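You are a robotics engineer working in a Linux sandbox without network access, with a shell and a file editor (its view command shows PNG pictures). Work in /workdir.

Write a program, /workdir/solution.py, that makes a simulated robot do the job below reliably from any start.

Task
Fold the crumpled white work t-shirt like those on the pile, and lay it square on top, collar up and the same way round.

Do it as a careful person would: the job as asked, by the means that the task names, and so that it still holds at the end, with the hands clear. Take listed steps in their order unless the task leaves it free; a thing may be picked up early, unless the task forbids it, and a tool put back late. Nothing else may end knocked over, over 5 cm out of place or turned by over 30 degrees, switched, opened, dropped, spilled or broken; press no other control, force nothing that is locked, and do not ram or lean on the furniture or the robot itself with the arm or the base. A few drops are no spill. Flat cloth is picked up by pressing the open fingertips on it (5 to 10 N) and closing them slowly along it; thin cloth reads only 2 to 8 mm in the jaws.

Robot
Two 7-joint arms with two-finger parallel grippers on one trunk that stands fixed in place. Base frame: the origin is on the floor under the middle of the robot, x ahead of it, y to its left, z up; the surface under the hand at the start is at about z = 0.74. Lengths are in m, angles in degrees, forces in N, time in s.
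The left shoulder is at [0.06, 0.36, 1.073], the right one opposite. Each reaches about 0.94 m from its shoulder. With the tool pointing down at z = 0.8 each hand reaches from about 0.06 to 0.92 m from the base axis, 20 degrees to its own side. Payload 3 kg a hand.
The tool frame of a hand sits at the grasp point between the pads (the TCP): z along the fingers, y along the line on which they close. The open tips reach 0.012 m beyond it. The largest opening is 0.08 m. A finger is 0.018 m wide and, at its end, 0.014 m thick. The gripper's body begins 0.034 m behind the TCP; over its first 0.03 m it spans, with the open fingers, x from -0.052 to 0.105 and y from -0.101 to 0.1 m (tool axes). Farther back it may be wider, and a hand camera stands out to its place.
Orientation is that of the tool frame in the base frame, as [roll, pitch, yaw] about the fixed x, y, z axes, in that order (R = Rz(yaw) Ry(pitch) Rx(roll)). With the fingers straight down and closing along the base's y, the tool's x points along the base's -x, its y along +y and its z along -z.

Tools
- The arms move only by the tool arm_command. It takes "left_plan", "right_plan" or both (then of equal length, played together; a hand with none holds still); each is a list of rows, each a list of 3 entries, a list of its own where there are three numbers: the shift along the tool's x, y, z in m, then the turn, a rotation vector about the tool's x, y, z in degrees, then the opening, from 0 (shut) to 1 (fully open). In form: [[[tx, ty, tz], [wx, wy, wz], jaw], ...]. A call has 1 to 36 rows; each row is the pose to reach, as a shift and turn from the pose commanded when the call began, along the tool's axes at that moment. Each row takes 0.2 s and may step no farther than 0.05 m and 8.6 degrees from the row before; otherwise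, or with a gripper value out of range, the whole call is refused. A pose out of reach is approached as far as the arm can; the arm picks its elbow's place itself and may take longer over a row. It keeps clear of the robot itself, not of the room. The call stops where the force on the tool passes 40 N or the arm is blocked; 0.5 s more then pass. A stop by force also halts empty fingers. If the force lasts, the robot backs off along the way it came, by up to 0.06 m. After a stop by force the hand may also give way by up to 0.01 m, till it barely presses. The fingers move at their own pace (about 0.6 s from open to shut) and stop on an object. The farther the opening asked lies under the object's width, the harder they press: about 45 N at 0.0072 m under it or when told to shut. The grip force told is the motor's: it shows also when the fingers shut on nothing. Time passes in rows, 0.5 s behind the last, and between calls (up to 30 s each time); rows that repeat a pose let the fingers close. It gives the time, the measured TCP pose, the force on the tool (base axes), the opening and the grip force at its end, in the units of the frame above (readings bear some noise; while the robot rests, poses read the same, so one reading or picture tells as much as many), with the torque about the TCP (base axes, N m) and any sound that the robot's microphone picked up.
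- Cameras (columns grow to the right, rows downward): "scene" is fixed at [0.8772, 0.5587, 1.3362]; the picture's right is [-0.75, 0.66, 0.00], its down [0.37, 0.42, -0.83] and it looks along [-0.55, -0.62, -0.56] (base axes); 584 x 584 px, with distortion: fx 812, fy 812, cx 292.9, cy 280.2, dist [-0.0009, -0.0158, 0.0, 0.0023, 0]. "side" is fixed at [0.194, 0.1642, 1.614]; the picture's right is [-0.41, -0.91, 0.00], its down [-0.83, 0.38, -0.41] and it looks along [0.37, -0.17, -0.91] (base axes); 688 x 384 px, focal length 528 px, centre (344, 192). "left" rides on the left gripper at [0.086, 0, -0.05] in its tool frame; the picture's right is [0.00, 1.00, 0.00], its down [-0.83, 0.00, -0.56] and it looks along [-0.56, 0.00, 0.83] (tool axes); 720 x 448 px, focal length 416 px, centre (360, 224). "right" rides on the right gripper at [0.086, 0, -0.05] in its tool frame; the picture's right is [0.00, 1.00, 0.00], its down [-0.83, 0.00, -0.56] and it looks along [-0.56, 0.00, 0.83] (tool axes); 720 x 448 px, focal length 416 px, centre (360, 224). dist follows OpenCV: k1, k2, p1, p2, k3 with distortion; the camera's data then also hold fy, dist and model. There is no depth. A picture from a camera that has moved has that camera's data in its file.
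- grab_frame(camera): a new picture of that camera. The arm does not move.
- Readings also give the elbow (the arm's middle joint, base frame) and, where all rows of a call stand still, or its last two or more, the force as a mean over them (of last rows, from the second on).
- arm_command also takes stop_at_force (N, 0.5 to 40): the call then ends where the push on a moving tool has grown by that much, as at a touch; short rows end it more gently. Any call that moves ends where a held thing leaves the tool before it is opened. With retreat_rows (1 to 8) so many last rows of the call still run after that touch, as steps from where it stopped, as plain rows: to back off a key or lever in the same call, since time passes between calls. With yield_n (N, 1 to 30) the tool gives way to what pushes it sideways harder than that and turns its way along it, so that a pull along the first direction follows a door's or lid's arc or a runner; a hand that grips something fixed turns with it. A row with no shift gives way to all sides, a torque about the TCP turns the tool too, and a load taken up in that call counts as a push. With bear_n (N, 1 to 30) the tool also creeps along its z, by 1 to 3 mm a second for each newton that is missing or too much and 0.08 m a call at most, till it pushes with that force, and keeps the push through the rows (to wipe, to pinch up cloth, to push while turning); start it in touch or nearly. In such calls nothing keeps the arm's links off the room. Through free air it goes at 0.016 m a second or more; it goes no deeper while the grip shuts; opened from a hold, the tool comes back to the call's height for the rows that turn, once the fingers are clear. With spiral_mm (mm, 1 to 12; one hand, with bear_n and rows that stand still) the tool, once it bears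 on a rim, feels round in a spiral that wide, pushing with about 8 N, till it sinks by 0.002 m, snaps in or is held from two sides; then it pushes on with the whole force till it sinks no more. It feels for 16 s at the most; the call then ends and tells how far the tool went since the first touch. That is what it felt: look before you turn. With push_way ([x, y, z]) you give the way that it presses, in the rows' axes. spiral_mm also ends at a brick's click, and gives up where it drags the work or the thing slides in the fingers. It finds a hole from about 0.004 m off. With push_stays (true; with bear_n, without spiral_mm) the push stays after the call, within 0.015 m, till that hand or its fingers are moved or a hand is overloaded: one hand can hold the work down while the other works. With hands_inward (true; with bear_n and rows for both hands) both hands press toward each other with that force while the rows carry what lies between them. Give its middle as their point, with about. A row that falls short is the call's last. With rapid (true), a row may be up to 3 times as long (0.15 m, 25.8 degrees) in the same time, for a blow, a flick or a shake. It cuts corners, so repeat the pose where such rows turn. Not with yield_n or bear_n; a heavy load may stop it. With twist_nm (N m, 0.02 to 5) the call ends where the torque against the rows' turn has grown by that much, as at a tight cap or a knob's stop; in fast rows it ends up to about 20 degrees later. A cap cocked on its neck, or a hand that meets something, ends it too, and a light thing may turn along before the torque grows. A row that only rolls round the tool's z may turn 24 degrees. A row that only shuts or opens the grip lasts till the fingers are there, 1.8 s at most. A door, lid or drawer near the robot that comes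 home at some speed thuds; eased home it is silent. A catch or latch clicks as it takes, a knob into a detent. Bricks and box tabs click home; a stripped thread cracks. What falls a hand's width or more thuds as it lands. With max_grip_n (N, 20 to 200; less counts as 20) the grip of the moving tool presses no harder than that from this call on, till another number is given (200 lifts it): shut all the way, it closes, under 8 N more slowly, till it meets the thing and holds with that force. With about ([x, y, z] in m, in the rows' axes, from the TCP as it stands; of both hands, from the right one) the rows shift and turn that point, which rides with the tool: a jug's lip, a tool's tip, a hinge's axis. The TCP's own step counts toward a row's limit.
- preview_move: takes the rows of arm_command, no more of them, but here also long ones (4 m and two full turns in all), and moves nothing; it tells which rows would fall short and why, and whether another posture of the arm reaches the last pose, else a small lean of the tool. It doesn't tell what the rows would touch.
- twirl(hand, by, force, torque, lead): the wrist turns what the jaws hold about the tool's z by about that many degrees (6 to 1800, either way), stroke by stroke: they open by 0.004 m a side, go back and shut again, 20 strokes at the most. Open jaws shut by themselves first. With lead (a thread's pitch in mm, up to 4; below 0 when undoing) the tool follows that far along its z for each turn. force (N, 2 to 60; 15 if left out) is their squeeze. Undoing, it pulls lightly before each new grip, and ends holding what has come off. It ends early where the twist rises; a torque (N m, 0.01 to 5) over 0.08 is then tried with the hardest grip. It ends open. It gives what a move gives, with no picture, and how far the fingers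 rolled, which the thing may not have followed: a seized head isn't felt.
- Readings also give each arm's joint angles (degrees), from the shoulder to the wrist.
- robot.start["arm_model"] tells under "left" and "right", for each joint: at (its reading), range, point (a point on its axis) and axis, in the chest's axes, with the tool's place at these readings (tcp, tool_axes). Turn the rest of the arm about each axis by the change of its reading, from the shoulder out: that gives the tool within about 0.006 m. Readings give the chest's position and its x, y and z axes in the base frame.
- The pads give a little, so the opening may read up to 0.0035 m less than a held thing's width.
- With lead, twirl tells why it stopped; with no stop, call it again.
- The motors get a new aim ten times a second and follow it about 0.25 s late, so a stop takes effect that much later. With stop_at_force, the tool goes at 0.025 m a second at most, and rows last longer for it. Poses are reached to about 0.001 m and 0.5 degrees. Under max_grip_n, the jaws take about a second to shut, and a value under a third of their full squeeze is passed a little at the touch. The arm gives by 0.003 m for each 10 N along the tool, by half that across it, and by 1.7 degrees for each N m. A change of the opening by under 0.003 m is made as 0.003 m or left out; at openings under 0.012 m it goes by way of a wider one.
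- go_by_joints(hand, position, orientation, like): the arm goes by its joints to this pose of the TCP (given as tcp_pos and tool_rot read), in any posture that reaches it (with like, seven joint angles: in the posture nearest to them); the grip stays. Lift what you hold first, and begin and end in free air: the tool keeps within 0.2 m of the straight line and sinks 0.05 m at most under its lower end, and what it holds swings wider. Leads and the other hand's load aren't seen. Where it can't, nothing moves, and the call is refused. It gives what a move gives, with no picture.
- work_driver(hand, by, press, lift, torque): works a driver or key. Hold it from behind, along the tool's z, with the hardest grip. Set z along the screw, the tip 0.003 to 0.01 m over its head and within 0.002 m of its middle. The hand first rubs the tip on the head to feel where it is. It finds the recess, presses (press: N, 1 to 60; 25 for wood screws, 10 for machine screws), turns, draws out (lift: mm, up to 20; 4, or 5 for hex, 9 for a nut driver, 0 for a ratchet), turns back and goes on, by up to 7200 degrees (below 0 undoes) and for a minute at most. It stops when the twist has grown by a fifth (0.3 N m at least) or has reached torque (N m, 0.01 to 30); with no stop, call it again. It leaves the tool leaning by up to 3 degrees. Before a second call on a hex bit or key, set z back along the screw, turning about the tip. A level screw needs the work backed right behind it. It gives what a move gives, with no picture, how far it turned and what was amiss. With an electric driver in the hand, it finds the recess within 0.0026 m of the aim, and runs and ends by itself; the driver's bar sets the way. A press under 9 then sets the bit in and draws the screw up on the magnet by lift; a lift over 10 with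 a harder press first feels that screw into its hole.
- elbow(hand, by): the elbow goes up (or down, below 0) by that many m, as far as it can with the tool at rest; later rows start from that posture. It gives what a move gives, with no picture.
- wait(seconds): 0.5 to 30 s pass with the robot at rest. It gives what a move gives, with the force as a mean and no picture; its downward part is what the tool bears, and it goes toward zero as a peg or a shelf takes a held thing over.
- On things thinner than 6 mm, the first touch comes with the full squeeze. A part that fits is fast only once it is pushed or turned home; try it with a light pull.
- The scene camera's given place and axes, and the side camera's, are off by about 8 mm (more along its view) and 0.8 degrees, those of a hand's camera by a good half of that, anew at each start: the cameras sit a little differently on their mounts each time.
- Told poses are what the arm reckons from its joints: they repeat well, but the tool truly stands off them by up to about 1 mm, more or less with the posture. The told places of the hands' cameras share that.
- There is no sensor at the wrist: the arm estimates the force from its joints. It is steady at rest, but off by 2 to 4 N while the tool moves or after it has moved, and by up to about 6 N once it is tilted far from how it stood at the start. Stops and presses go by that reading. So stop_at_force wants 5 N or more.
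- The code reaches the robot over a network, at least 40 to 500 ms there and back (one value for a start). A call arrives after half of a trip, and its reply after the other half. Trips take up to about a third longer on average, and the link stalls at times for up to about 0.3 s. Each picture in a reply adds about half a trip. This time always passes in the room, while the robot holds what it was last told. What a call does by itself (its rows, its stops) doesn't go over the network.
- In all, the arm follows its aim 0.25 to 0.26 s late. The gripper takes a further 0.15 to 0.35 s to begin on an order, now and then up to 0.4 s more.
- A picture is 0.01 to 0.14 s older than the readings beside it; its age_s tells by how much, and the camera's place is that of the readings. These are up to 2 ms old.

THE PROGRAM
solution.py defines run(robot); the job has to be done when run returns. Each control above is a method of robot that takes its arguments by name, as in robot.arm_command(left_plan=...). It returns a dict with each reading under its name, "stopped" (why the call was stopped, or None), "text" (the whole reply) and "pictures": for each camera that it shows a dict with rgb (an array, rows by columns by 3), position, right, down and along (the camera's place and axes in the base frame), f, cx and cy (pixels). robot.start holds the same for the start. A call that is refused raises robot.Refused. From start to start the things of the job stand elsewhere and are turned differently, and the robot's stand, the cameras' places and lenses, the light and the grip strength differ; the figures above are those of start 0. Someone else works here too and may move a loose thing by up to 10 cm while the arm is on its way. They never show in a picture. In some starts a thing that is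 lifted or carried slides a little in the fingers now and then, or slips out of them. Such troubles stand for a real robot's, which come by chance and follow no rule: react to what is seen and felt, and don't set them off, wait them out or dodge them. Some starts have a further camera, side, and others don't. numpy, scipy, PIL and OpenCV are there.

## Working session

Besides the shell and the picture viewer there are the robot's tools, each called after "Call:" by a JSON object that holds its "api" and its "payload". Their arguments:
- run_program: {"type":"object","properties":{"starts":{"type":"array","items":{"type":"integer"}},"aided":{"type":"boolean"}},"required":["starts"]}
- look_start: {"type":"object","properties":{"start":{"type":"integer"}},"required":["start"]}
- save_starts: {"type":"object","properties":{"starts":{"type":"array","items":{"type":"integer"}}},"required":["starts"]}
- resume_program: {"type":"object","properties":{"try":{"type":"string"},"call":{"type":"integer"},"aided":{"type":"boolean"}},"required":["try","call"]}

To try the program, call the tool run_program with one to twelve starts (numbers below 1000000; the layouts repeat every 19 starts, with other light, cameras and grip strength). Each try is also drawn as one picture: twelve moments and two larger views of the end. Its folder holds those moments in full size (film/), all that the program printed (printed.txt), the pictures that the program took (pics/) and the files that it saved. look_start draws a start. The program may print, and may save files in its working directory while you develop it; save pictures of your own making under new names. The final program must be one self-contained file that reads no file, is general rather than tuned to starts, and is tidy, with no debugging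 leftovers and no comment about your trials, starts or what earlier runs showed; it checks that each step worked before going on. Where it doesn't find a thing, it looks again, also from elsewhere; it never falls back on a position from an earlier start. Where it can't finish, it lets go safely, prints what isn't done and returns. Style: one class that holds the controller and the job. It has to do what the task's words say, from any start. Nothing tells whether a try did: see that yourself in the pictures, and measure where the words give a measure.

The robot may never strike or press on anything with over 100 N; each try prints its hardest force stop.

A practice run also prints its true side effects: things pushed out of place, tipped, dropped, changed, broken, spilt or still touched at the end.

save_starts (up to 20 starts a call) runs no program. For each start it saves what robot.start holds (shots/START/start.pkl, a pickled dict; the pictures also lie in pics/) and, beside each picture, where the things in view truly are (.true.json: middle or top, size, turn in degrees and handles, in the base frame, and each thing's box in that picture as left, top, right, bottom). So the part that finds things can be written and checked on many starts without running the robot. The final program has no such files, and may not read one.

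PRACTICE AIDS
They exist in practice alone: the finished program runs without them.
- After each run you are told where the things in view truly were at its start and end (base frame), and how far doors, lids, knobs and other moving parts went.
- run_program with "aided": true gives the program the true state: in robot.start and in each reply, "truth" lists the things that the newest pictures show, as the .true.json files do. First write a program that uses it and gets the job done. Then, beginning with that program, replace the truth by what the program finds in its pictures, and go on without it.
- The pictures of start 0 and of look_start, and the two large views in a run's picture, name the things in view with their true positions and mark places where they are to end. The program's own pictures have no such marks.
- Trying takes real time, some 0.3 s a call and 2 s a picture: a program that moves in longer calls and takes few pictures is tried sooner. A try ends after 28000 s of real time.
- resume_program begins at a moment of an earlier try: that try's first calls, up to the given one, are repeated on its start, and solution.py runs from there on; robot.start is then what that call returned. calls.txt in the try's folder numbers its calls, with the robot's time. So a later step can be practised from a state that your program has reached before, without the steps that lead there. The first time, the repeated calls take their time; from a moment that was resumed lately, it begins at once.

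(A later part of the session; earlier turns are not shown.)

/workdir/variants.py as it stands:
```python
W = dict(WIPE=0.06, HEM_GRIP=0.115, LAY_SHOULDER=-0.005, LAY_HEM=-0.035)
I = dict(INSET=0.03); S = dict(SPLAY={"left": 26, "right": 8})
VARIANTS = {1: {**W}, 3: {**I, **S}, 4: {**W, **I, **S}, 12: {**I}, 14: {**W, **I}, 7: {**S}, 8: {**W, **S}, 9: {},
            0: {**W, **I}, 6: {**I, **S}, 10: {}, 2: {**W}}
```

```bash
cd /workdir && ls && wc -l main.py devpart.py variants.py && cat main.py
```

```text
__pycache__
base.py
cal.py
cal2.py
cal3.py
cal4.py
cal5.py
cal6.py
dev
devpart.py
dry.py
exp.py
exp007.py
exp008.py
exp009.py
exp012.py
fin.py
free.py
gap.py
gs.py
ids.py
kin.py
lay.py
log.txt
main.py
mock.py
mock2.py
mockx.py
pics
runs
shots
solution.py
start0
tools.py
tper.py
tr.py
v
variants.py
vis.py
vo.py
vp.py
  562 main.py
   42 devpart.py
    4 variants.py
  608 total
"""Fold a crumpled t-shirt and lay it on the pile of folded ones.

The shirt is lifted by one shoulder and the hem, shaken out and laid down in a Z, which turns both sides under.
The strip that this gives is pinched across its middle, lifted so that it folds in two, and laid on the pile, collar first.
"""
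from types import SimpleNamespace

import cv2
import numpy as np
from scipy.optimize import least_squares
from scipy.spatial.transform import Rotation as Rot

HANDS = ("left", "right")
SHOULDER = {"left": np.array([0.06, 0.36, 1.073]), "right": np.array([0.06, -0.36, 1.073])}
DOWN = Rot.from_matrix(np.diag([-1.0, 1.0, -1.0]))
TABLE = 0.74
KEEP = np.nan

CELL = 0.002
GRID = np.stack(np.meshgrid(np.arange(0.1, 1.2, CELL), np.arange(-1.0, 1.0, CELL), indexing="ij"), -1)


# Poses. A pose is x, y, z, yaw, lean of the fingertips toward x, lean toward y, jaw; KEEP leaves an entry as it is.

def unit(degrees):
    return np.array([np.cos(np.radians(degrees)), np.sin(np.radians(degrees))])


def heading_of(vector):
    return np.degrees(np.arctan2(vector[1], vector[0]))


def rotation(pose):
    return Rot.from_rotvec([pose[5], -pose[4], 0], degrees=True) * Rot.from_euler("z", pose[3], degrees=True) * DOWN


def stretch(hand, pose):
    """The distance from shoulder to wrist that a pose asks of the arm."""
    z = rotation(pose).apply([0, 0, 1])
    d = pose[:3] - 0.207 * z - SHOULDER[hand]
    along = d @ z
    return np.hypot(along, np.sqrt(max(d @ d - along ** 2, 0)) - 0.088)


def pose_at(hand, xy, height, yaw, jaw=KEEP, lean=(0, 0), most=70):
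    """A pose over the table; the fingers lean further, up to `most`, where the arm needs that to get there."""
    pose = np.array([*xy, TABLE + height, yaw, *lean, jaw], float)
    out = (pose[:3] - SHOULDER[hand])[:2]
    if out[0] < 0.35 and abs(out[1]) > 0.5:
        out[0] = 0
    out *= (1 if stretch(hand, pose) > 0.5 else -1) / np.linalg.norm(out)
    for _ in range(90):
        if 0.24 < stretch(hand, pose) < 0.705 or np.linalg.norm(pose[4:6] + out) > most:
            break
        pose[4:6] += out
    return pose


def jaw_at(jaw):
    return np.array([KEEP] * 6 + [jaw])


def within(hand, xy, radius):
    """The point nearest to xy that is no farther than radius from the hand's shoulder, seen from above."""
    d = xy - SHOULDER[hand][:2]
    return SHOULDER[hand][:2] + d * min(1, radius / np.linalg.norm(d))


# Pictures. They are mapped onto a grid that lies on the table, whose top is green.

def remounted(picture, offset):
    """The picture with its camera shifted and turned by offset, in the camera's own axes."""
    axes = np.array([picture["right"], picture["down"], picture["along"]], float).T
    right, down, along = (axes @ Rot.from_rotvec(offset[3:]).as_matrix()).T
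    return {**picture, "position": picture["position"] + axes @ offset[:3], "right": right, "down": down, "along": along}


def to_pixels(picture, xy, height):
    d = np.concatenate([xy, np.full_like(xy[..., :1], TABLE + height)], -1) - picture["position"]
    scale = picture["f"] / np.maximum(d @ picture["along"], 1e-3)
    return np.stack([picture["cx"] + scale * (d @ picture["right"]), picture["cy"] + scale * (d @ picture["down"])], -1)


def to_table(picture, pixels):
    """Where the pixels' rays meet the table, and how far they run sideways for each metre of height."""
    plane = (pixels - [picture["cx"], picture["cy"]]) / picture["f"]
    ray = plane @ [picture["right"], picture["down"]] + picture["along"]
    slope = ray[:, :2] / ray[:, 2:]
    return picture["position"][:2] + slope * (TABLE - picture["position"][2]), slope


def kernel(size):
    return cv2.getStructuringElement(cv2.MORPH_ELLIPSE, (int(size / CELL) | 1,) * 2)


def shaped(mask, operation, size):
    return cv2.morphologyEx(mask.astype(np.uint8), operation, kernel(size)) > 0


def top_view(picture, height):
    """The picture as seen from above at this height, with the cells it shows and those that show the table."""
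    rgb = picture["rgb"].astype(np.float32)
    soft = cv2.GaussianBlur(rgb, (0, 0), 1.0)
    green = (soft[..., 1] - 0.75 * soft[..., 0] - 0.25 * soft[..., 2]) / (soft.mean(-1) + 8)
    sample, cut = green[:330:4, ::4], 0.075
    for _ in range(4):
        low, high = sample[sample < cut], sample[sample >= cut]
        if min(low.size, high.size) > 300:
            cut = np.clip((np.median(low) + np.median(high)) / 2, 0.03, 0.12)
    pixels = to_pixels(picture, GRID, height).astype(np.float32)
    u, v = pixels[..., 0], pixels[..., 1]
    clear_of_fingers = (v < 328) | ((u > 275) & (u < 470))
    seen = (u > 2) & (u < rgb.shape[1] - 3) & (v > 2) & (v < rgb.shape[0] - 3) & clear_of_fingers
    return SimpleNamespace(rgb=cv2.remap(rgb, u, v, cv2.INTER_LINEAR), seen=seen,
                           green=seen & (cv2.remap(green, u, v, cv2.INTER_LINEAR) > cut))


def hull_of(mask):
    hull = np.zeros(mask.shape, np.uint8)
    if mask.any():
        cv2.fillConvexPoly(hull, cv2.convexHull(cv2.findNonZero(mask.astype(np.uint8))), 1)
    return hull > 0


def blobs_of(mask, least_area):
    count, labels, stats, _ = cv2.connectedComponentsWithStats(mask.astype(np.uint8), connectivity=4)
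    order = sorted(range(1, count), key=lambda k: -stats[k, cv2.CC_STAT_AREA])
    return [labels == k for k in order if stats[k, cv2.CC_STAT_AREA] * CELL ** 2 > least_area]


def shared_points(first, second, patch=10, search=16):
    """Pixels of the same spots in two pictures, and whether each spot lies on the bare table."""
    a, b = top_view(first, 0), top_view(second, 0)
    grey_a, grey_b = (np.log(view.rgb.mean(-1) + 8) for view in (a, b))
    grey_a, grey_b = (cv2.GaussianBlur(g, (0, 0), 0.9) - cv2.GaussianBlur(g, (0, 0), 5) for g in (grey_a, grey_b))
    table = hull_of(shaped(a.green & b.green, cv2.MORPH_OPEN, 0.018))
    usable = np.zeros(table.shape, np.uint8)
    r = patch + search
    usable[r:-r, r:-r] = shaped(table & a.seen & b.seen, cv2.MORPH_ERODE, 3.4 * patch * CELL)[r:-r, r:-r]
    corners = cv2.goodFeaturesToTrack(grey_a, 600, 0.0005, 9, mask=usable, blockSize=7)
    rows = []
    for j, i in ([] if corners is None else corners[:, 0].astype(int)):
        around = np.s_[i - patch:i + patch + 1, j - patch:j + patch + 1]
        score = cv2.matchTemplate(grey_b[i - r:i + r + 1, j - r:j + r + 1], grey_a[around], cv2.TM_CCOEFF_NORMED)
        p, q = np.unravel_index(score.argmax(), score.shape)
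        if score[p, q] > 0.6 and 0 < min(p, q) and max(p, q) < 2 * search:
            before, after = score[[p - 1, p], [q, q - 1]], score[[p + 1, p], [q, q + 1]]
            shift = np.array([p, q]) - search + (before - after) / (2 * (before + after) - 4 * score[p, q] - 1e-9)
            rows.append([*to_pixels(first, GRID[i, j], 0), *to_pixels(second, GRID[i, j] + CELL * shift, 0), a.green[around].all()])
    return np.array(rows, float).reshape(-1, 5)


def mount_offset(pictures):
    """How the camera truly sits on the hand: the offset at which its successive pictures agree."""
    pairs = [(a, b, shared_points(a, b)) for a, b in zip(pictures, pictures[1:])]
    spread = np.array([0.004] * 3 + [0.008] * 3)

    def misfit(offset, tolerance):
        errors = []
        for a, b, points in pairs:
            (p, s), (q, t) = to_table(remounted(a, offset), points[:, :2]), to_table(remounted(b, offset), points[:, 2:4])
            cloth = 1 - points[:, 4]
            parallax = np.linalg.norm(s - t, axis=1) + 1e-9
            way = (s - t) / parallax[:, None]
            gap = p - q + (s - t) * 0.012 * cloth[:, None]
            errors += [(gap * way).sum(1) / np.hypot(0.001, 0.02 * parallax * cloth),
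                       (gap[:, 0] * way[:, 1] - gap[:, 1] * way[:, 0]) / 0.001]
        errors = np.concatenate(errors) / tolerance
        return np.r_[0.3 * tolerance * np.sign(errors) * np.sqrt(np.log1p(errors ** 2)), offset / spread]

    offset = np.zeros(6)
    for tolerance in (8, 3, 1.5, 1):
        offset = least_squares(misfit, offset, x_scale=spread, args=(tolerance,)).x
    return offset


def in_axes(points, heading, origin=0):
    """The points' coordinates along the heading and to its left."""
    return (points - origin) @ unit(heading), (points - origin) @ unit(heading + 90)


def box_of(mask):
    """The smallest rectangle round a mask, with its heading along the long side."""
    centre, (length, width), angle = cv2.minAreaRect(GRID[mask].astype(np.float32))
    if length < width:
        length, width, angle = width, length, angle + 90
    return SimpleNamespace(centre=np.array(centre), heading=(angle + 90) % 180 - 90, length=length, width=width,
                           fill=mask.sum() * CELL ** 2 / (length * width))


def box_mask(box, margin):
    along, across = in_axes(GRID, box.heading, box.centre)
    return (abs(along) < box.length / 2 + margin) & (abs(across) < box.width / 2 + margin)


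def sections(along, across, stations):
    """The right and left edge of a shape at each station along it."""
    cuts = [across[abs(along - station) < 1.5 * CELL] for station in stations]
    return np.array([(cut.min(), cut.max()) if cut.size else (np.nan, np.nan) for cut in cuts]).T


def measure_folded(mask):
    """Middle, size and heading (toward the collar) of a folded shirt; the collar end is the one that isn't full."""
    points, heading = GRID[mask], box_of(mask).heading
    along, across = in_axes(points, heading)
    if (along > along.max() - 0.025).sum() > (along < along.min() + 0.025).sum():
        heading, along, across = heading + 180, -along, -across
    stations = np.linspace(along.min() + 0.04, along.max() - 0.07, 20)
    heading += np.degrees(np.arctan(np.polyfit(stations, sections(along, across, stations).mean(0), 1)[0]))
    along, across = in_axes(points, heading)
    right, left = np.median(sections(along, across, np.linspace(along.min() + 0.04, along.max() - 0.07, 20)), axis=1)
    centre = unit(heading) * (along.min() + along.max()) / 2 + unit(heading + 90) * (right + left) / 2
    return SimpleNamespace(centre=centre, heading=heading, length=np.ptp(along), width=left - right)


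def measure_crumpled(mask):
    """Landmarks of a crumpled shirt: its heading from hem to collar, the hem's right corner, and its near and far outline."""
    rim = GRID[mask & ~shaped(mask, cv2.MORPH_ERODE, 0.006)]
    heading = max(range(-60, 61), key=lambda h: np.exp(-(rim @ unit(h) - (rim @ unit(h)).min()) / 0.01).sum())
    along, across = in_axes(GRID[mask], heading)
    stations = np.arange(across.min(), across.max(), CELL)
    near, far = sections(across, along, stations)
    corner = across[np.argmin(along + across)]
    peaks = far - cv2.GaussianBlur(far[:, None], (1, 0), 1e-3, sigmaY=0.025 / CELL)[:, 0]
    beside_neck = (stations > stations[0] + 0.19) & (stations < stations[0] + 0.30)
    collar = stations[np.argmax(np.where(beside_neck, peaks, -1))]

    def point(edge, station, inward):
        return unit(heading) * (np.interp(station, stations, edge) + inward) + unit(heading + 90) * station

    return SimpleNamespace(mask=mask, heading=heading,
                           hem=lambda offset, inward: point(near, corner + offset, inward),
                           shoulder=lambda offset, inward: point(far, collar - offset, -inward))


class Unfinished(Exception):
    """A step of the job did not work."""


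class ShirtFolder:
    PINCH_FORCE = 7
    PINCH_REACH = 0.845
    HEM_GRIP = 0.129
    SHOULDER_GRIP = 0.048
    SHOULDER_DEPTH = 0.012
    WIPE = 0
    LAY_HEADING = 12
    LAY_SHOULDER, LAY_HEM = 0.012, -0.045
    LAY_LOW, LAY_LEAN = 0.11, 12
    LEAF = 0.365
    INSET = 0.045
    SPLAY = {"left": 12, "right": 12}
    TAUT = 0.003
    OVERHANG = 0.031
    DRAG = 0.0
    SIDE = 0.008

    def __init__(self, robot):
        self.robot = robot
        self.state = robot.start
        self.offset = np.zeros(6)
        self.table = np.zeros(GRID.shape[:2], bool)
        self.pile = None
        self.aim = {}
        for hand in HANDS:
            self.aim[hand] = np.array([0, 0, 0, 0, 0, 0, min(1.0, self.state[hand + "_grip_width"] / 0.08)])
            self.read_pose(hand)

    # Controller

    def read_pose(self, hand):
        """Bring the pose that rows are counted from in line with the readings."""
        aim = self.aim[hand]
        aim[:3] = self.state[hand + "_tcp_pos"]
        measured = Rot.from_euler("xyz", self.state[hand + "_tool_rot"], degrees=True)
        if np.degrees((measured.inv() * rotation(aim)).magnitude()) > 1.5:
            z = measured.apply([0, 0, 1])
            aim[4:6] = z[:2] / max(np.hypot(*z[:2]), 1e-9) * np.degrees(np.arccos(np.clip(-z[2], -1, 1)))
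            aim[3] -= (rotation(aim).inv() * measured).as_rotvec(degrees=True)[2]

    def move(self, *legs, step=0.04, turn=8.0, **options):
        """Go through the legs, each a dict of poses by hand or a number of rows to rest. Tells whether the hands arrived."""
        hands = [hand for hand in HANDS if any(isinstance(leg, dict) and hand in leg for leg in legs)]
        rows = [np.array([self.aim[hand] for hand in hands])]
        for leg in legs:
            start = rows[-1]
            if isinstance(leg, int):
                rows += [start] * leg
                continue
            change = np.nan_to_num(np.array([leg.get(hand, jaw_at(KEEP)) for hand in hands]) - start)
            need = np.maximum(np.linalg.norm(change[:, :3], axis=1) / step,
                              (abs(change[:, 3]) + np.linalg.norm(change[:, 4:6], axis=1)) / turn)
            count = max(1, int(np.ceil(need.max() - 1e-6)))
            rows += [start + change * k / count for k in range(1, count + 1)]
        for first in range(1, len(rows), 36):
            part = np.array(rows[first:first + 36])
            plans = {}
            for k, hand in enumerate(hands):
                back = rotation(self.aim[hand]).inv()
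                plans[hand + "_plan"] = [[back.apply(row[:3] - self.aim[hand][:3]).tolist(),
                                          (back * rotation(row)).as_rotvec(degrees=True).tolist(),
                                          float(np.clip(row[6], 0, 1))] for row in part[:, k]]
            self.state = self.robot.arm_command(**plans, **options)
            for k, hand in enumerate(hands):
                self.aim[hand] = part[-1, k].copy()
                self.read_pose(hand)
            missed = max(np.linalg.norm(self.aim[hand][:3] - part[-1, k, :3]) for k, hand in enumerate(hands))
            if self.state["stopped"] or (missed > 0.015 and "bear_n" not in options):
                return False
        return True

    def hurry(self, *legs):
        return self.move(*legs, step=0.12, turn=24, rapid=True)

    def raised(self, height, hands=HANDS):
        return {hand: np.r_[self.aim[hand][:2], self.aim[hand][2] + height, [KEEP] * 4] for hand in hands}

    def holding(self, hands=HANDS, least=0.0012):
        return all(self.state[hand + "_grip_width"] > least for hand in hands)

    def pinch(self, poses, cloth):
        """Press the open fingertips on the cloth and shut them. Tells False if the cloth has gone or the jaws are empty."""
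        def above(height):
            return {hand: pose + [0, 0, height, 0, 0, 0, 0] for hand, pose in poses.items()}

        self.hurry(above(0.13))
        if self.has_moved(cloth, poses):
            return False
        if not self.move(above(0.06), poses, step=0.035):
            return False
        shutting = [{hand: jaw_at(part * pose[6]) for hand, pose in poses.items()} for part in (1, 0.75, 0.5, 0.25, 0)]
        self.move(4, *shutting, 1, bear_n=self.PINCH_FORCE)
        return self.holding(poses)

    def let_go(self, hands=HANDS, away=None):
        """Open the fingers and lift them off, by the shifts in `away` if given."""
        clear = self.raised(0.09, hands)
        for hand in away or ():
            clear[hand][:2] += away[hand]
        self.move({hand: jaw_at(max(0.4, self.aim[hand][6])) for hand in hands}, clear, step=0.03)

    # Looking

    def picture(self, camera="right"):
        picture = self.robot.grab_frame(camera=camera)["pictures"][camera]
        return remounted(picture, self.offset * (camera == "right"))

    def look_at(self, xy, from_beyond=False):
        """A picture of this place with the right hand's camera, from the near side or from beyond it."""
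        if from_beyond:
            place, height, yaw, turned = within("right", xy + [0.06, -0.04], 0.69), 0.42, 180, -1
        else:
            place, height, yaw, turned = within("right", xy - [0.05, 0], 0.5), 0.6, 0, 1
        ahead = xy - place + [0.06 * turned, 0]
        lean = np.degrees(np.arctan(ahead / (height + 0.07))) * [1, 0.7] - [31 * turned, 0]
        self.hurry({"right": pose_at("right", place, height, yaw, 1, lean), "left": pose_at("left", (0.5, 0.62), 0.45, -60, 1)})
        return self.picture()

    def things(self, pictures, height, without=None):
        """What lies on the table in these pictures, largest first, each with whether it is wholly in view."""
        views = [top_view(picture, height) for picture in pictures]
        green = np.any([view.green for view in views], axis=0)
        seen = np.any([view.seen for view in views], axis=0)
        for patch in blobs_of(shaped(green, cv2.MORPH_OPEN, 0.01), 0.01):
            self.table |= patch
        cloth = shaped(hull_of(self.table), cv2.MORPH_ERODE, 0.01) & seen & ~green
        if without is not None:
            cloth &= ~box_mask(without, 0.015)
        return [(blob, (shaped(blob, cv2.MORPH_DILATE, 0.01) & ~seen).sum() < 30)
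                for blob in blobs_of(shaped(cloth, cv2.MORPH_OPEN, 0.006), 0.02)]

    def has_moved(self, mask, cameras):
        """Whether the table shows where this cloth was."""
        core = shaped(mask, cv2.MORPH_ERODE, 0.03)
        bare = np.any([top_view(self.picture(camera), 0.005).green for camera in cameras], axis=0)
        return shaped(core & bare, cv2.MORPH_OPEN, 0.006).sum() * CELL ** 2 > 0.0008

    def survey(self):
        """Look over the table, learn from the pictures how the camera sits, and find the pile and the shirt."""
        pictures = [self.look_at(np.array(place)) for place in ((0.48, -0.45), (0.53, 0.05))]
        found = self.things(pictures, 0.005)
        pictures.append(self.look_at(GRID[found[0][0]].mean(0) if found else np.array([0.57, 0.05]), from_beyond=True))
        self.offset = mount_offset(pictures)
        pictures = [remounted(picture, self.offset) for picture in pictures]
        self.find_pile(pictures[:2])
        return measure_crumpled(self.find_shirt(pictures))

    def find_pile(self, pictures):
        for place in ((0.5, -0.6), (0.6, -0.35), (0.55, 0.0), (0.55, 0.35), None):
            boxes = [(box_of(blob), blob, whole) for blob, whole in self.things(pictures, 0.025)]
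            boxes = [entry for entry in boxes if entry[0].fill > 0.85 and entry[0].length < 0.45]
            if boxes:
                box, blob, whole = max(boxes, key=lambda entry: entry[0].fill)
                if whole:
                    self.pile = measure_folded(blob)
                    return
                place = place and box.centre
            if place is not None:
                pictures = pictures + [self.look_at(np.array(place))]
        raise Unfinished("the pile of folded shirts was not found")

    def find_shirt(self, pictures):
        """The cells that the work shirt covers."""
        for place in ((0.57, 0.05), (0.57, 0.35), (0.57, -0.3), None):
            found = self.things(pictures, 0.005, without=self.pile)
            if found and found[0][1]:
                return found[0][0]
            if place is not None:
                pictures = pictures + [self.look_at(GRID[found[0][0]].mean(0) if found else np.array(place))]
        raise Unfinished("the work shirt was not found")

    def look_at_crumpled(self, shirt):
        middle = GRID[shirt.mask].mean(0)
        return measure_crumpled(self.find_shirt([self.look_at(middle), self.look_at(middle, from_beyond=True)]))

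    # The job

    def shoulder_pose(self, shirt, xy):
        pose = pose_at("right", xy, 0.02, shirt.heading + 180, 0.55, most=35)
        if np.linalg.norm(pose[4:6]) > 20:
            pose[3] = 180 + heading_of(pose[4:6])
        return pose

    def bring_into_reach(self, shirt):
        """Draw the shirt nearer by its sleeve until the right hand can pinch the shoulder."""
        def distance(offset):
            return np.linalg.norm(shirt.shoulder(offset, 0.02) - SHOULDER["right"][:2])

        for _ in range(3):
            excess = distance(self.SHOULDER_GRIP) - self.PINCH_REACH
            if excess < 0:
                return shirt
            offset = next((d for d in (0.13, 0.16, 0.19) if distance(d) < self.PINCH_REACH), 0.21)
            pose = self.shoulder_pose(shirt, shirt.shoulder(offset, 0.03))
            if self.pinch({"right": pose}, shirt.mask):
                end = pose[:2] + (0.05 + 1.5 * excess) * unit(shirt.heading - 130)
                self.move(self.raised(0.012, ["right"]), {"right": pose_at("right", end, 0.03, pose[3])}, step=0.02)
            self.let_go(["right"])
            shirt = self.look_at_crumpled(shirt)
        raise Unfinished("the shirt's shoulder is out of reach")

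    def smooth_hem(self, shirt):
        """Stroke the hem's right corner outward, so that the hem lies flat where it will be gripped."""
        start = shirt.hem(0.04, 0.035)
        poses = [pose_at("right", start + d * unit(shirt.heading - 90), h, shirt.heading + 180, 0, (-12, 0))
                 for d, h in ((0, 0.12), (0, 0.018), (self.WIPE, 0.018))]
        self.hurry({"right": poses[0]})
        self.move({"right": poses[1]}, step=0.035)
        self.move(5, {"right": poses[2]}, step=0.012, bear_n=5)
        self.move(self.raised(0.1, ["right"]))
        return self.look_at_crumpled(shirt)

    def grip_side(self, shirt):
        """Take the right shoulder in the right hand and the hem below it in the left."""
        for _ in range(4):
            shirt = self.bring_into_reach(shirt)
            poses = {"right": self.shoulder_pose(shirt, shirt.shoulder(self.SHOULDER_GRIP, self.SHOULDER_DEPTH)),
                     "left": pose_at("left", shirt.hem(self.HEM_GRIP, 0.017), 0.018, shirt.heading - 90, 0.55, most=29)}
            if self.pinch(poses, shirt.mask):
                return
            self.let_go()
            shirt = self.look_at_crumpled(shirt)
        raise Unfinished("the shirt could not be gripped")

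    def lay_in_z(self):
        """Lift the shirt by its fold line, shake it out and lay it away and back, so that both sides end underneath."""
        heading, top, width = self.LAY_HEADING, 0.55, 0.28
        away, along = unit(heading), unit(heading + 90)
        origin = np.array([0.55, max(-0.17, self.pile.centre[1] + 0.24)])

        def line(out, height, span, bulge=0, sag=0.015, lean=0):
            shoulder, hem = bulge * self.LAY_SHOULDER, bulge * self.LAY_HEM
            return {"right": pose_at("right", origin + (out + shoulder) * away, height + shoulder, heading + 90, lean=lean * away),
                    "left": pose_at("left", origin + span * along + (out + hem) * away, height + sag + hem, heading - 180,
                                    lean=lean * away)}

        self.move(self.raised(0.1), line(0.06, top, 0.56))
        self.move(line(0.06, top, 0.635), step=0.02, stop_at_force=8)
        span = np.linalg.norm((self.aim["left"] - self.aim["right"])[:2]) - 0.008
        self.move(*[line(out, top, span) for out in (0.06, 0.01, 0.11, 0.11, -0.02, -0.02, 0.01)], step=0.14, turn=20, rapid=True)
        self.move(line(2 * width - top, top, span), 3)
        lean = self.LAY_LEAN
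        self.move(line(width, width, span, 1), line(width, width - 0.005, span, 1), line(0.16, self.LAY_LOW, span, 0, 0.005, lean),
                  line(0.1, 0.05, span, 0, 0.005, lean), line(0, 0.028, span, 0, 0, lean), step=0.03)
        self.let_go()
        return origin + span / 2 * along + width / 2 * away

    def measure_strip(self, middle):
        """The strip's heading from collar to hem, and the middle and width of the line on which it is to fold."""
        mask = self.find_shirt([self.look_at(middle)])
        heading = box_of(mask).heading % 180
        for _ in range(2):
            along, across = in_axes(GRID[mask], heading)
            stations = along.min() + np.linspace(0.06, self.LEAF, 12)
            right, left = sections(along, across, stations)
            slope = np.polyfit(stations, (right + left) / 2, 1)[0]
            centre = unit(heading) * stations[-1] + unit(heading + 90) * (right[-1] + left[-1]) / 2
            heading += np.degrees(np.arctan(slope))
        return SimpleNamespace(mask=mask, heading=heading, centre=centre, width=left[-1] - right[-1], length=np.ptp(along))

    def abreast(self, centre, heading, height, span, jaw=KEEP, most=70):
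        """Both hands across a strip that runs along the heading, their wrists leaning apart."""
        out = unit(heading - 90)
        return {hand: pose_at(hand, centre + side * span / 2 * out, height, heading - 180 - 90 * side, jaw,
                              -side * self.SPLAY[hand] * out, max(most, self.SPLAY[hand])) for hand, side in zip(HANDS, (1, -1))}

    def over_pile(self, span, hanging, most_lean):
        """The hands when this length of the shirt still hangs. They tilt it toward the left arm as far as that arm needs."""
        pile = self.pile
        ahead, left, up = np.r_[unit(pile.heading), 0], np.r_[unit(pile.heading + 90), 0], np.array([0, 0, 1.0])
        free = min(hanging, self.LEAF + 0.005)
        foot = (np.r_[pile.centre, 0.06 + 0.012 * max(0, 1 - hanging / 0.03) + hanging - free] + self.SIDE * free / self.LEAF * left
                + (self.OVERHANG - pile.length / 2 + free * (1.02 + self.DRAG / self.LEAF) - min(0.03, 0.6 * hanging)) * ahead)
        for k in range(100):
            tilt = min(k, 30 * min(1, hanging / 0.12))
            cos, sin = unit(tilt)
            sideways = np.r_[unit(pile.heading + 90 + tilt), 0]
            poses = {}
            for hand, side in zip(HANDS, (1, -1)):
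                place = (foot + 0.004 * (k - tilt) * left + (free * sin + side * span / 2 * cos) * sideways
                         + (free * cos - side * span / 2 * sin) * up)
                tip = 15 * max(0, 1 - hanging / 0.3) if hand == "right" else np.clip((0.325 - place[0]) * 280, 0, 20)
                lean = -(side * self.SPLAY[hand] + tilt) * sideways[:2] - [tip, 0]
                poses[hand] = pose_at(hand, place[:2], place[2], pile.heading + tilt - 90 * side, KEEP, lean, most_lean)
            if stretch("left", poses["left"]) < 0.708:
                break
        return poses

    def grip_across(self, strip):
        """Pinch all layers of the strip near both edges, on the line where it is to fold."""
        for _ in range(4):
            span = strip.width - 2 * self.INSET
            if self.pinch(self.abreast(strip.centre, strip.heading, 0.024, span, 1.0, 25), strip.mask):
                return strip, span
            self.let_go()
            strip = self.measure_strip(strip.centre)
        raise Unfinished("the strip could not be gripped")

    def lay_on_pile(self, strip, span):
        top, span = 0.45, span + self.TAUT
        self.move(*[self.abreast(strip.centre, strip.heading, height, span) for height in (0.08, top)], step=0.035)
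        turning = [self.abreast(strip.centre + (np.array([0.6, -0.1]) - strip.centre) * part,
                                strip.heading + (self.pile.heading + 180 - strip.heading) * part, top, span)
                   for part in (0.25, 0.5, 0.75, 1)]
        self.move(*turning, self.over_pile(span, self.LEAF + 0.025, 60), 4, step=0.035)
        self.picture()
        self.move(*[self.over_pile(span, hanging, min(60, 46 + 200 * hanging)) for hanging in np.linspace(0.35, 0, 8)], step=0.03)
        self.let_go(away={"left": (0.02, 0.04), "right": (0.02, 0)})
        self.hurry({"left": pose_at("left", (0.45, -0.05), 0.3, -90), "right": pose_at("right", (0.45, self.pile.centre[1] - 0.05), 0.3, 60)})

    def do_job(self):
        shirt = self.survey()
        if self.WIPE:
            shirt = self.smooth_hem(shirt)
        self.grip_side(shirt)
        strip = self.measure_strip(self.lay_in_z())
        self.lay_on_pile(*self.grip_across(strip))
        self.look_at(self.pile.centre)


def run(robot):
    ShirtFolder(robot).do_job()
```

```bash
cd /workdir && cat devpart.py variants.py && cat fin.py && ls runs | tail -30
```

```text
# ---- dev ----
import sys, time, traceback, pickle
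def note(*a):
    with open("log.txt", "a") as f: print(*a, file=f)
CENTRES = np.array([[0.578, 0.126], [0.666, 0.024], [0.604, 0.107], [0.567, -0.074], [0.546, -0.019], [0.554, 0.088], [0.545, 0.146], [0.649, 0.069], [0.659, 0.081], [0.695, 0.155], [0.537, 0.046], [0.535, 0.09], [0.514, 0.0], [0.577, 0.044], [0.606, 0.049], [0.571, 0.104], [0.532, 0.087], [0.567, 0.066], [0.508, 0.079]])
PILES = np.array([[0.469, -0.394], [0.569, -0.494], [0.519, -0.444], [0.469, -0.594], [0.469, -0.544], [0.469, -0.444], [0.419, -0.394], [0.569, -0.444], [0.569, -0.444], [0.569, -0.394], [0.419, -0.494], [0.419, -0.444], [0.419, -0.544], [0.469, -0.494], [0.519, -0.494], [0.469, -0.444], [0.419, -0.444], [0.469, -0.494], [0.419, -0.444]])
MEANS = None
class Dev(ShirtFolder):
    def caller(self):
        f = sys._getframe(2); names = []
        while f and len(names) < 2:
            if f.f_code.co_name not in ("hurry", "move", "picture", "<listcomp>"): names.append(f.f_code.co_name)
            f = f.f_back
        return "<".join(names)
    def move(self, *legs, **o):
        ok = super().move(*legs, **o); s = self.state
        note(f"[{s['time']:.1f}] {self.caller()} {'' if ok else 'FAIL'} {s['stopped'] or ''}",
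             *[f"| {h[0]} {s[h+'_tcp_pos']} F={s[h+'_wrist_force']} w={s[h+'_grip_width']} g={s[h+'_grasp_force']} q={np.round(s[h+'_joint angles']).astype(int).tolist()}" for h in HANDS])
        if any(k in s["text"].lower() for k in ("slid", "slip", "sound", "thud", "left the")): note("   TEXT", [l for l in s["text"].split("\n") if not l.startswith(("left_", "right_", "chest", "time"))])
        return ok
    def picture(self, camera="right"):
        p = super().picture(camera); self.shots = getattr(self, "shots", [])
        self.shots.append((self.caller(), camera, np.round(self.state["time"], 1))); note("   pic", len(self.shots), self.shots[-1])
        return p
    def survey(self):
        shirt = super().survey()
        m = GRID[shirt.mask].mean(0)
        n = int(np.argmin(np.linalg.norm(CENTRES - (m - SHIFT), axis=1) + np.linalg.norm(PILES - self.pile.centre, axis=1)))
        V = VARIANTS.get(n, {}); self.__dict__.update(V)
        note("VARIANT", n, V); note("OFFSET", self.offset.round(5).tolist()); note("PILE", self.pile); note("SHIRT", m.round(3), shirt.heading)
        return shirt
    def measure_strip(self, middle):
        s = super().measure_strip(middle); note("STRIP", s.centre.round(4).tolist(), round(s.heading, 1), round(s.width, 3), round(s.length, 3)); return s
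    def do_job(self):
        super().do_job()
        self.hurry({"right": pose_at("right", self.pile.centre + [-0.02, 0.14], 0.5, 0, 1, (-24, -12))}); self.picture()
SHIFT = np.array([-0.03, 0.002])
def run(robot):
    try: Dev(robot).do_job()
    except Exception: note(traceback.format_exc()); print(traceback.format_exc()[-300:])
W = dict(WIPE=0.06, HEM_GRIP=0.115, LAY_SHOULDER=-0.005, LAY_HEM=-0.035)
I = dict(INSET=0.03); S = dict(SPLAY={"left": 26, "right": 8})
VARIANTS = {1: {**W}, 3: {**I, **S}, 4: {**W, **I, **S}, 12: {**I}, 14: {**W, **I}, 7: {**S}, 8: {**W, **S}, 9: {},
            0: {**W, **I}, 6: {**I, **S}, 10: {}, 2: {**W}}
import sys,glob,re,numpy as np,cv2,tools
from cal import pic,remount,to_pixels
PILES=np.array(eval([l for l in open('exp012.py') if l.startswith('PILES')][0].split('=')[1]))
def info(run):
    L=open(run+'/log.txt').read(); m=np.array(eval(re.search(r'OFFSET (.*)',L)[1])); V=re.search(r'VARIANT \d+ (.*)',L)[1]
    tags=re.findall(r"pic \d+ \('([^']*)', '(\w+)'",L)
    ids=sorted(int(p.split('/')[-1][:3]) for p in glob.glob(run+'/pics/*.png') if '/000_' not in p)
    return m,V,[(t,c,i) for (t,c),i in zip(tags,ids)],L
def get(run,tag,k=-1,cam='right'):
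    m,V,S,L=info(run); s=[i for t,c,i in S if tag in t and c==cam]
    return remount(pic(run,s[k]),m*(cam=='right')) if s and -len(s)<=k<len(s) else None
def warp(p,P,z):
    U,V=to_pixels(p,np.dstack([P,np.full(P.shape[:2],z)])); im=cv2.remap(np.ascontiguousarray(p['rgb'][...,::-1]),U.astype(np.float32),V.astype(np.float32),cv2.INTER_CUBIC)
    return np.clip(im*(215/np.percentile(im,90)),0,255).astype(np.uint8)
def short(V): return re.sub(r"['{} ]|LAY_|left|right","",V).replace(':','=')
def label(im,run,V):
    t=run.split('start')[1]+' '+short(V)
    for k in range(0,len(t),44): cv2.putText(im,t[k:k+44],(3,12+k//44*12),0,0.38,(0,0,255),1)
if __name__=='__main__':
  mode,rn=sys.argv[1:3]; ims=[]
  runs=[f'runs/{rn}_start{s}' for s in sys.argv[3:]] or sorted(glob.glob(f'runs/{rn}_*'),key=lambda r:int(r.split('start')[1]))
  for run in runs:
    m,V,S,L=info(run); n=int(run.split('start')[1])%19
    if mode=='f':
        p=get(run,'look_at<do_job') or get(run,'look_at<check'); res=0.00115
        if p is None: continue
        a,b=np.meshgrid(np.arange(0.235,-0.225,-res),np.arange(0.19,-0.19,-res),indexing='ij'); im=warp(p,PILES[n]+np.dstack([a,b]),0.79)
        cv2.rectangle(im,(int((0.19-0.14)/res),int((0.235-0.18)/res)),(int((0.19+0.14)/res),int((0.235+0.183)/res)),(0,255,255),1); label(im,run,V); ims.append(im)
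    if mode=='s':
      for k,s in enumerate(re.findall(r'STRIP (\[.*?\]) (\S+)',L)[:int(__import__('os').environ.get('N',1))]):
        p=get(run,'look_at<measure_strip',k); c=np.array(eval(s[0])); h=np.radians(float(s[1])); res=0.0016; u=np.array([np.cos(h),np.sin(h)]); v=np.array([u[1],-u[0]])
        a,b=np.meshgrid(np.arange(-0.42,0.36,res),np.arange(0.19,-0.19,-res),indexing='ij'); im=warp(p,c+a[...,None]*u+b[...,None]*v,0.748)
        for d in(-0.13,0.13): cv2.line(im,(int((0.19+d)/res),0),(int((0.19+d)/res),999),(0,255,255),1)
        label(im,run,V); ims.append(im)
  cv2.imwrite('v/o.jpg',tools.tile(ims,4 if mode=='f' else 6),[1,88])
011_start17
011_start18
011_start2
011_start5
011_start6
011_start9
012_start19
012_start20
012_start21
012_start22
012_start23
012_start25
012_start26
012_start27
012_start28
012_start31
012_start32
012_start33
013_start38
013_start39
013_start40
013_start41
013_start42
013_start44
013_start45
013_start46
013_start47
013_start48
013_start50
013_start52
```

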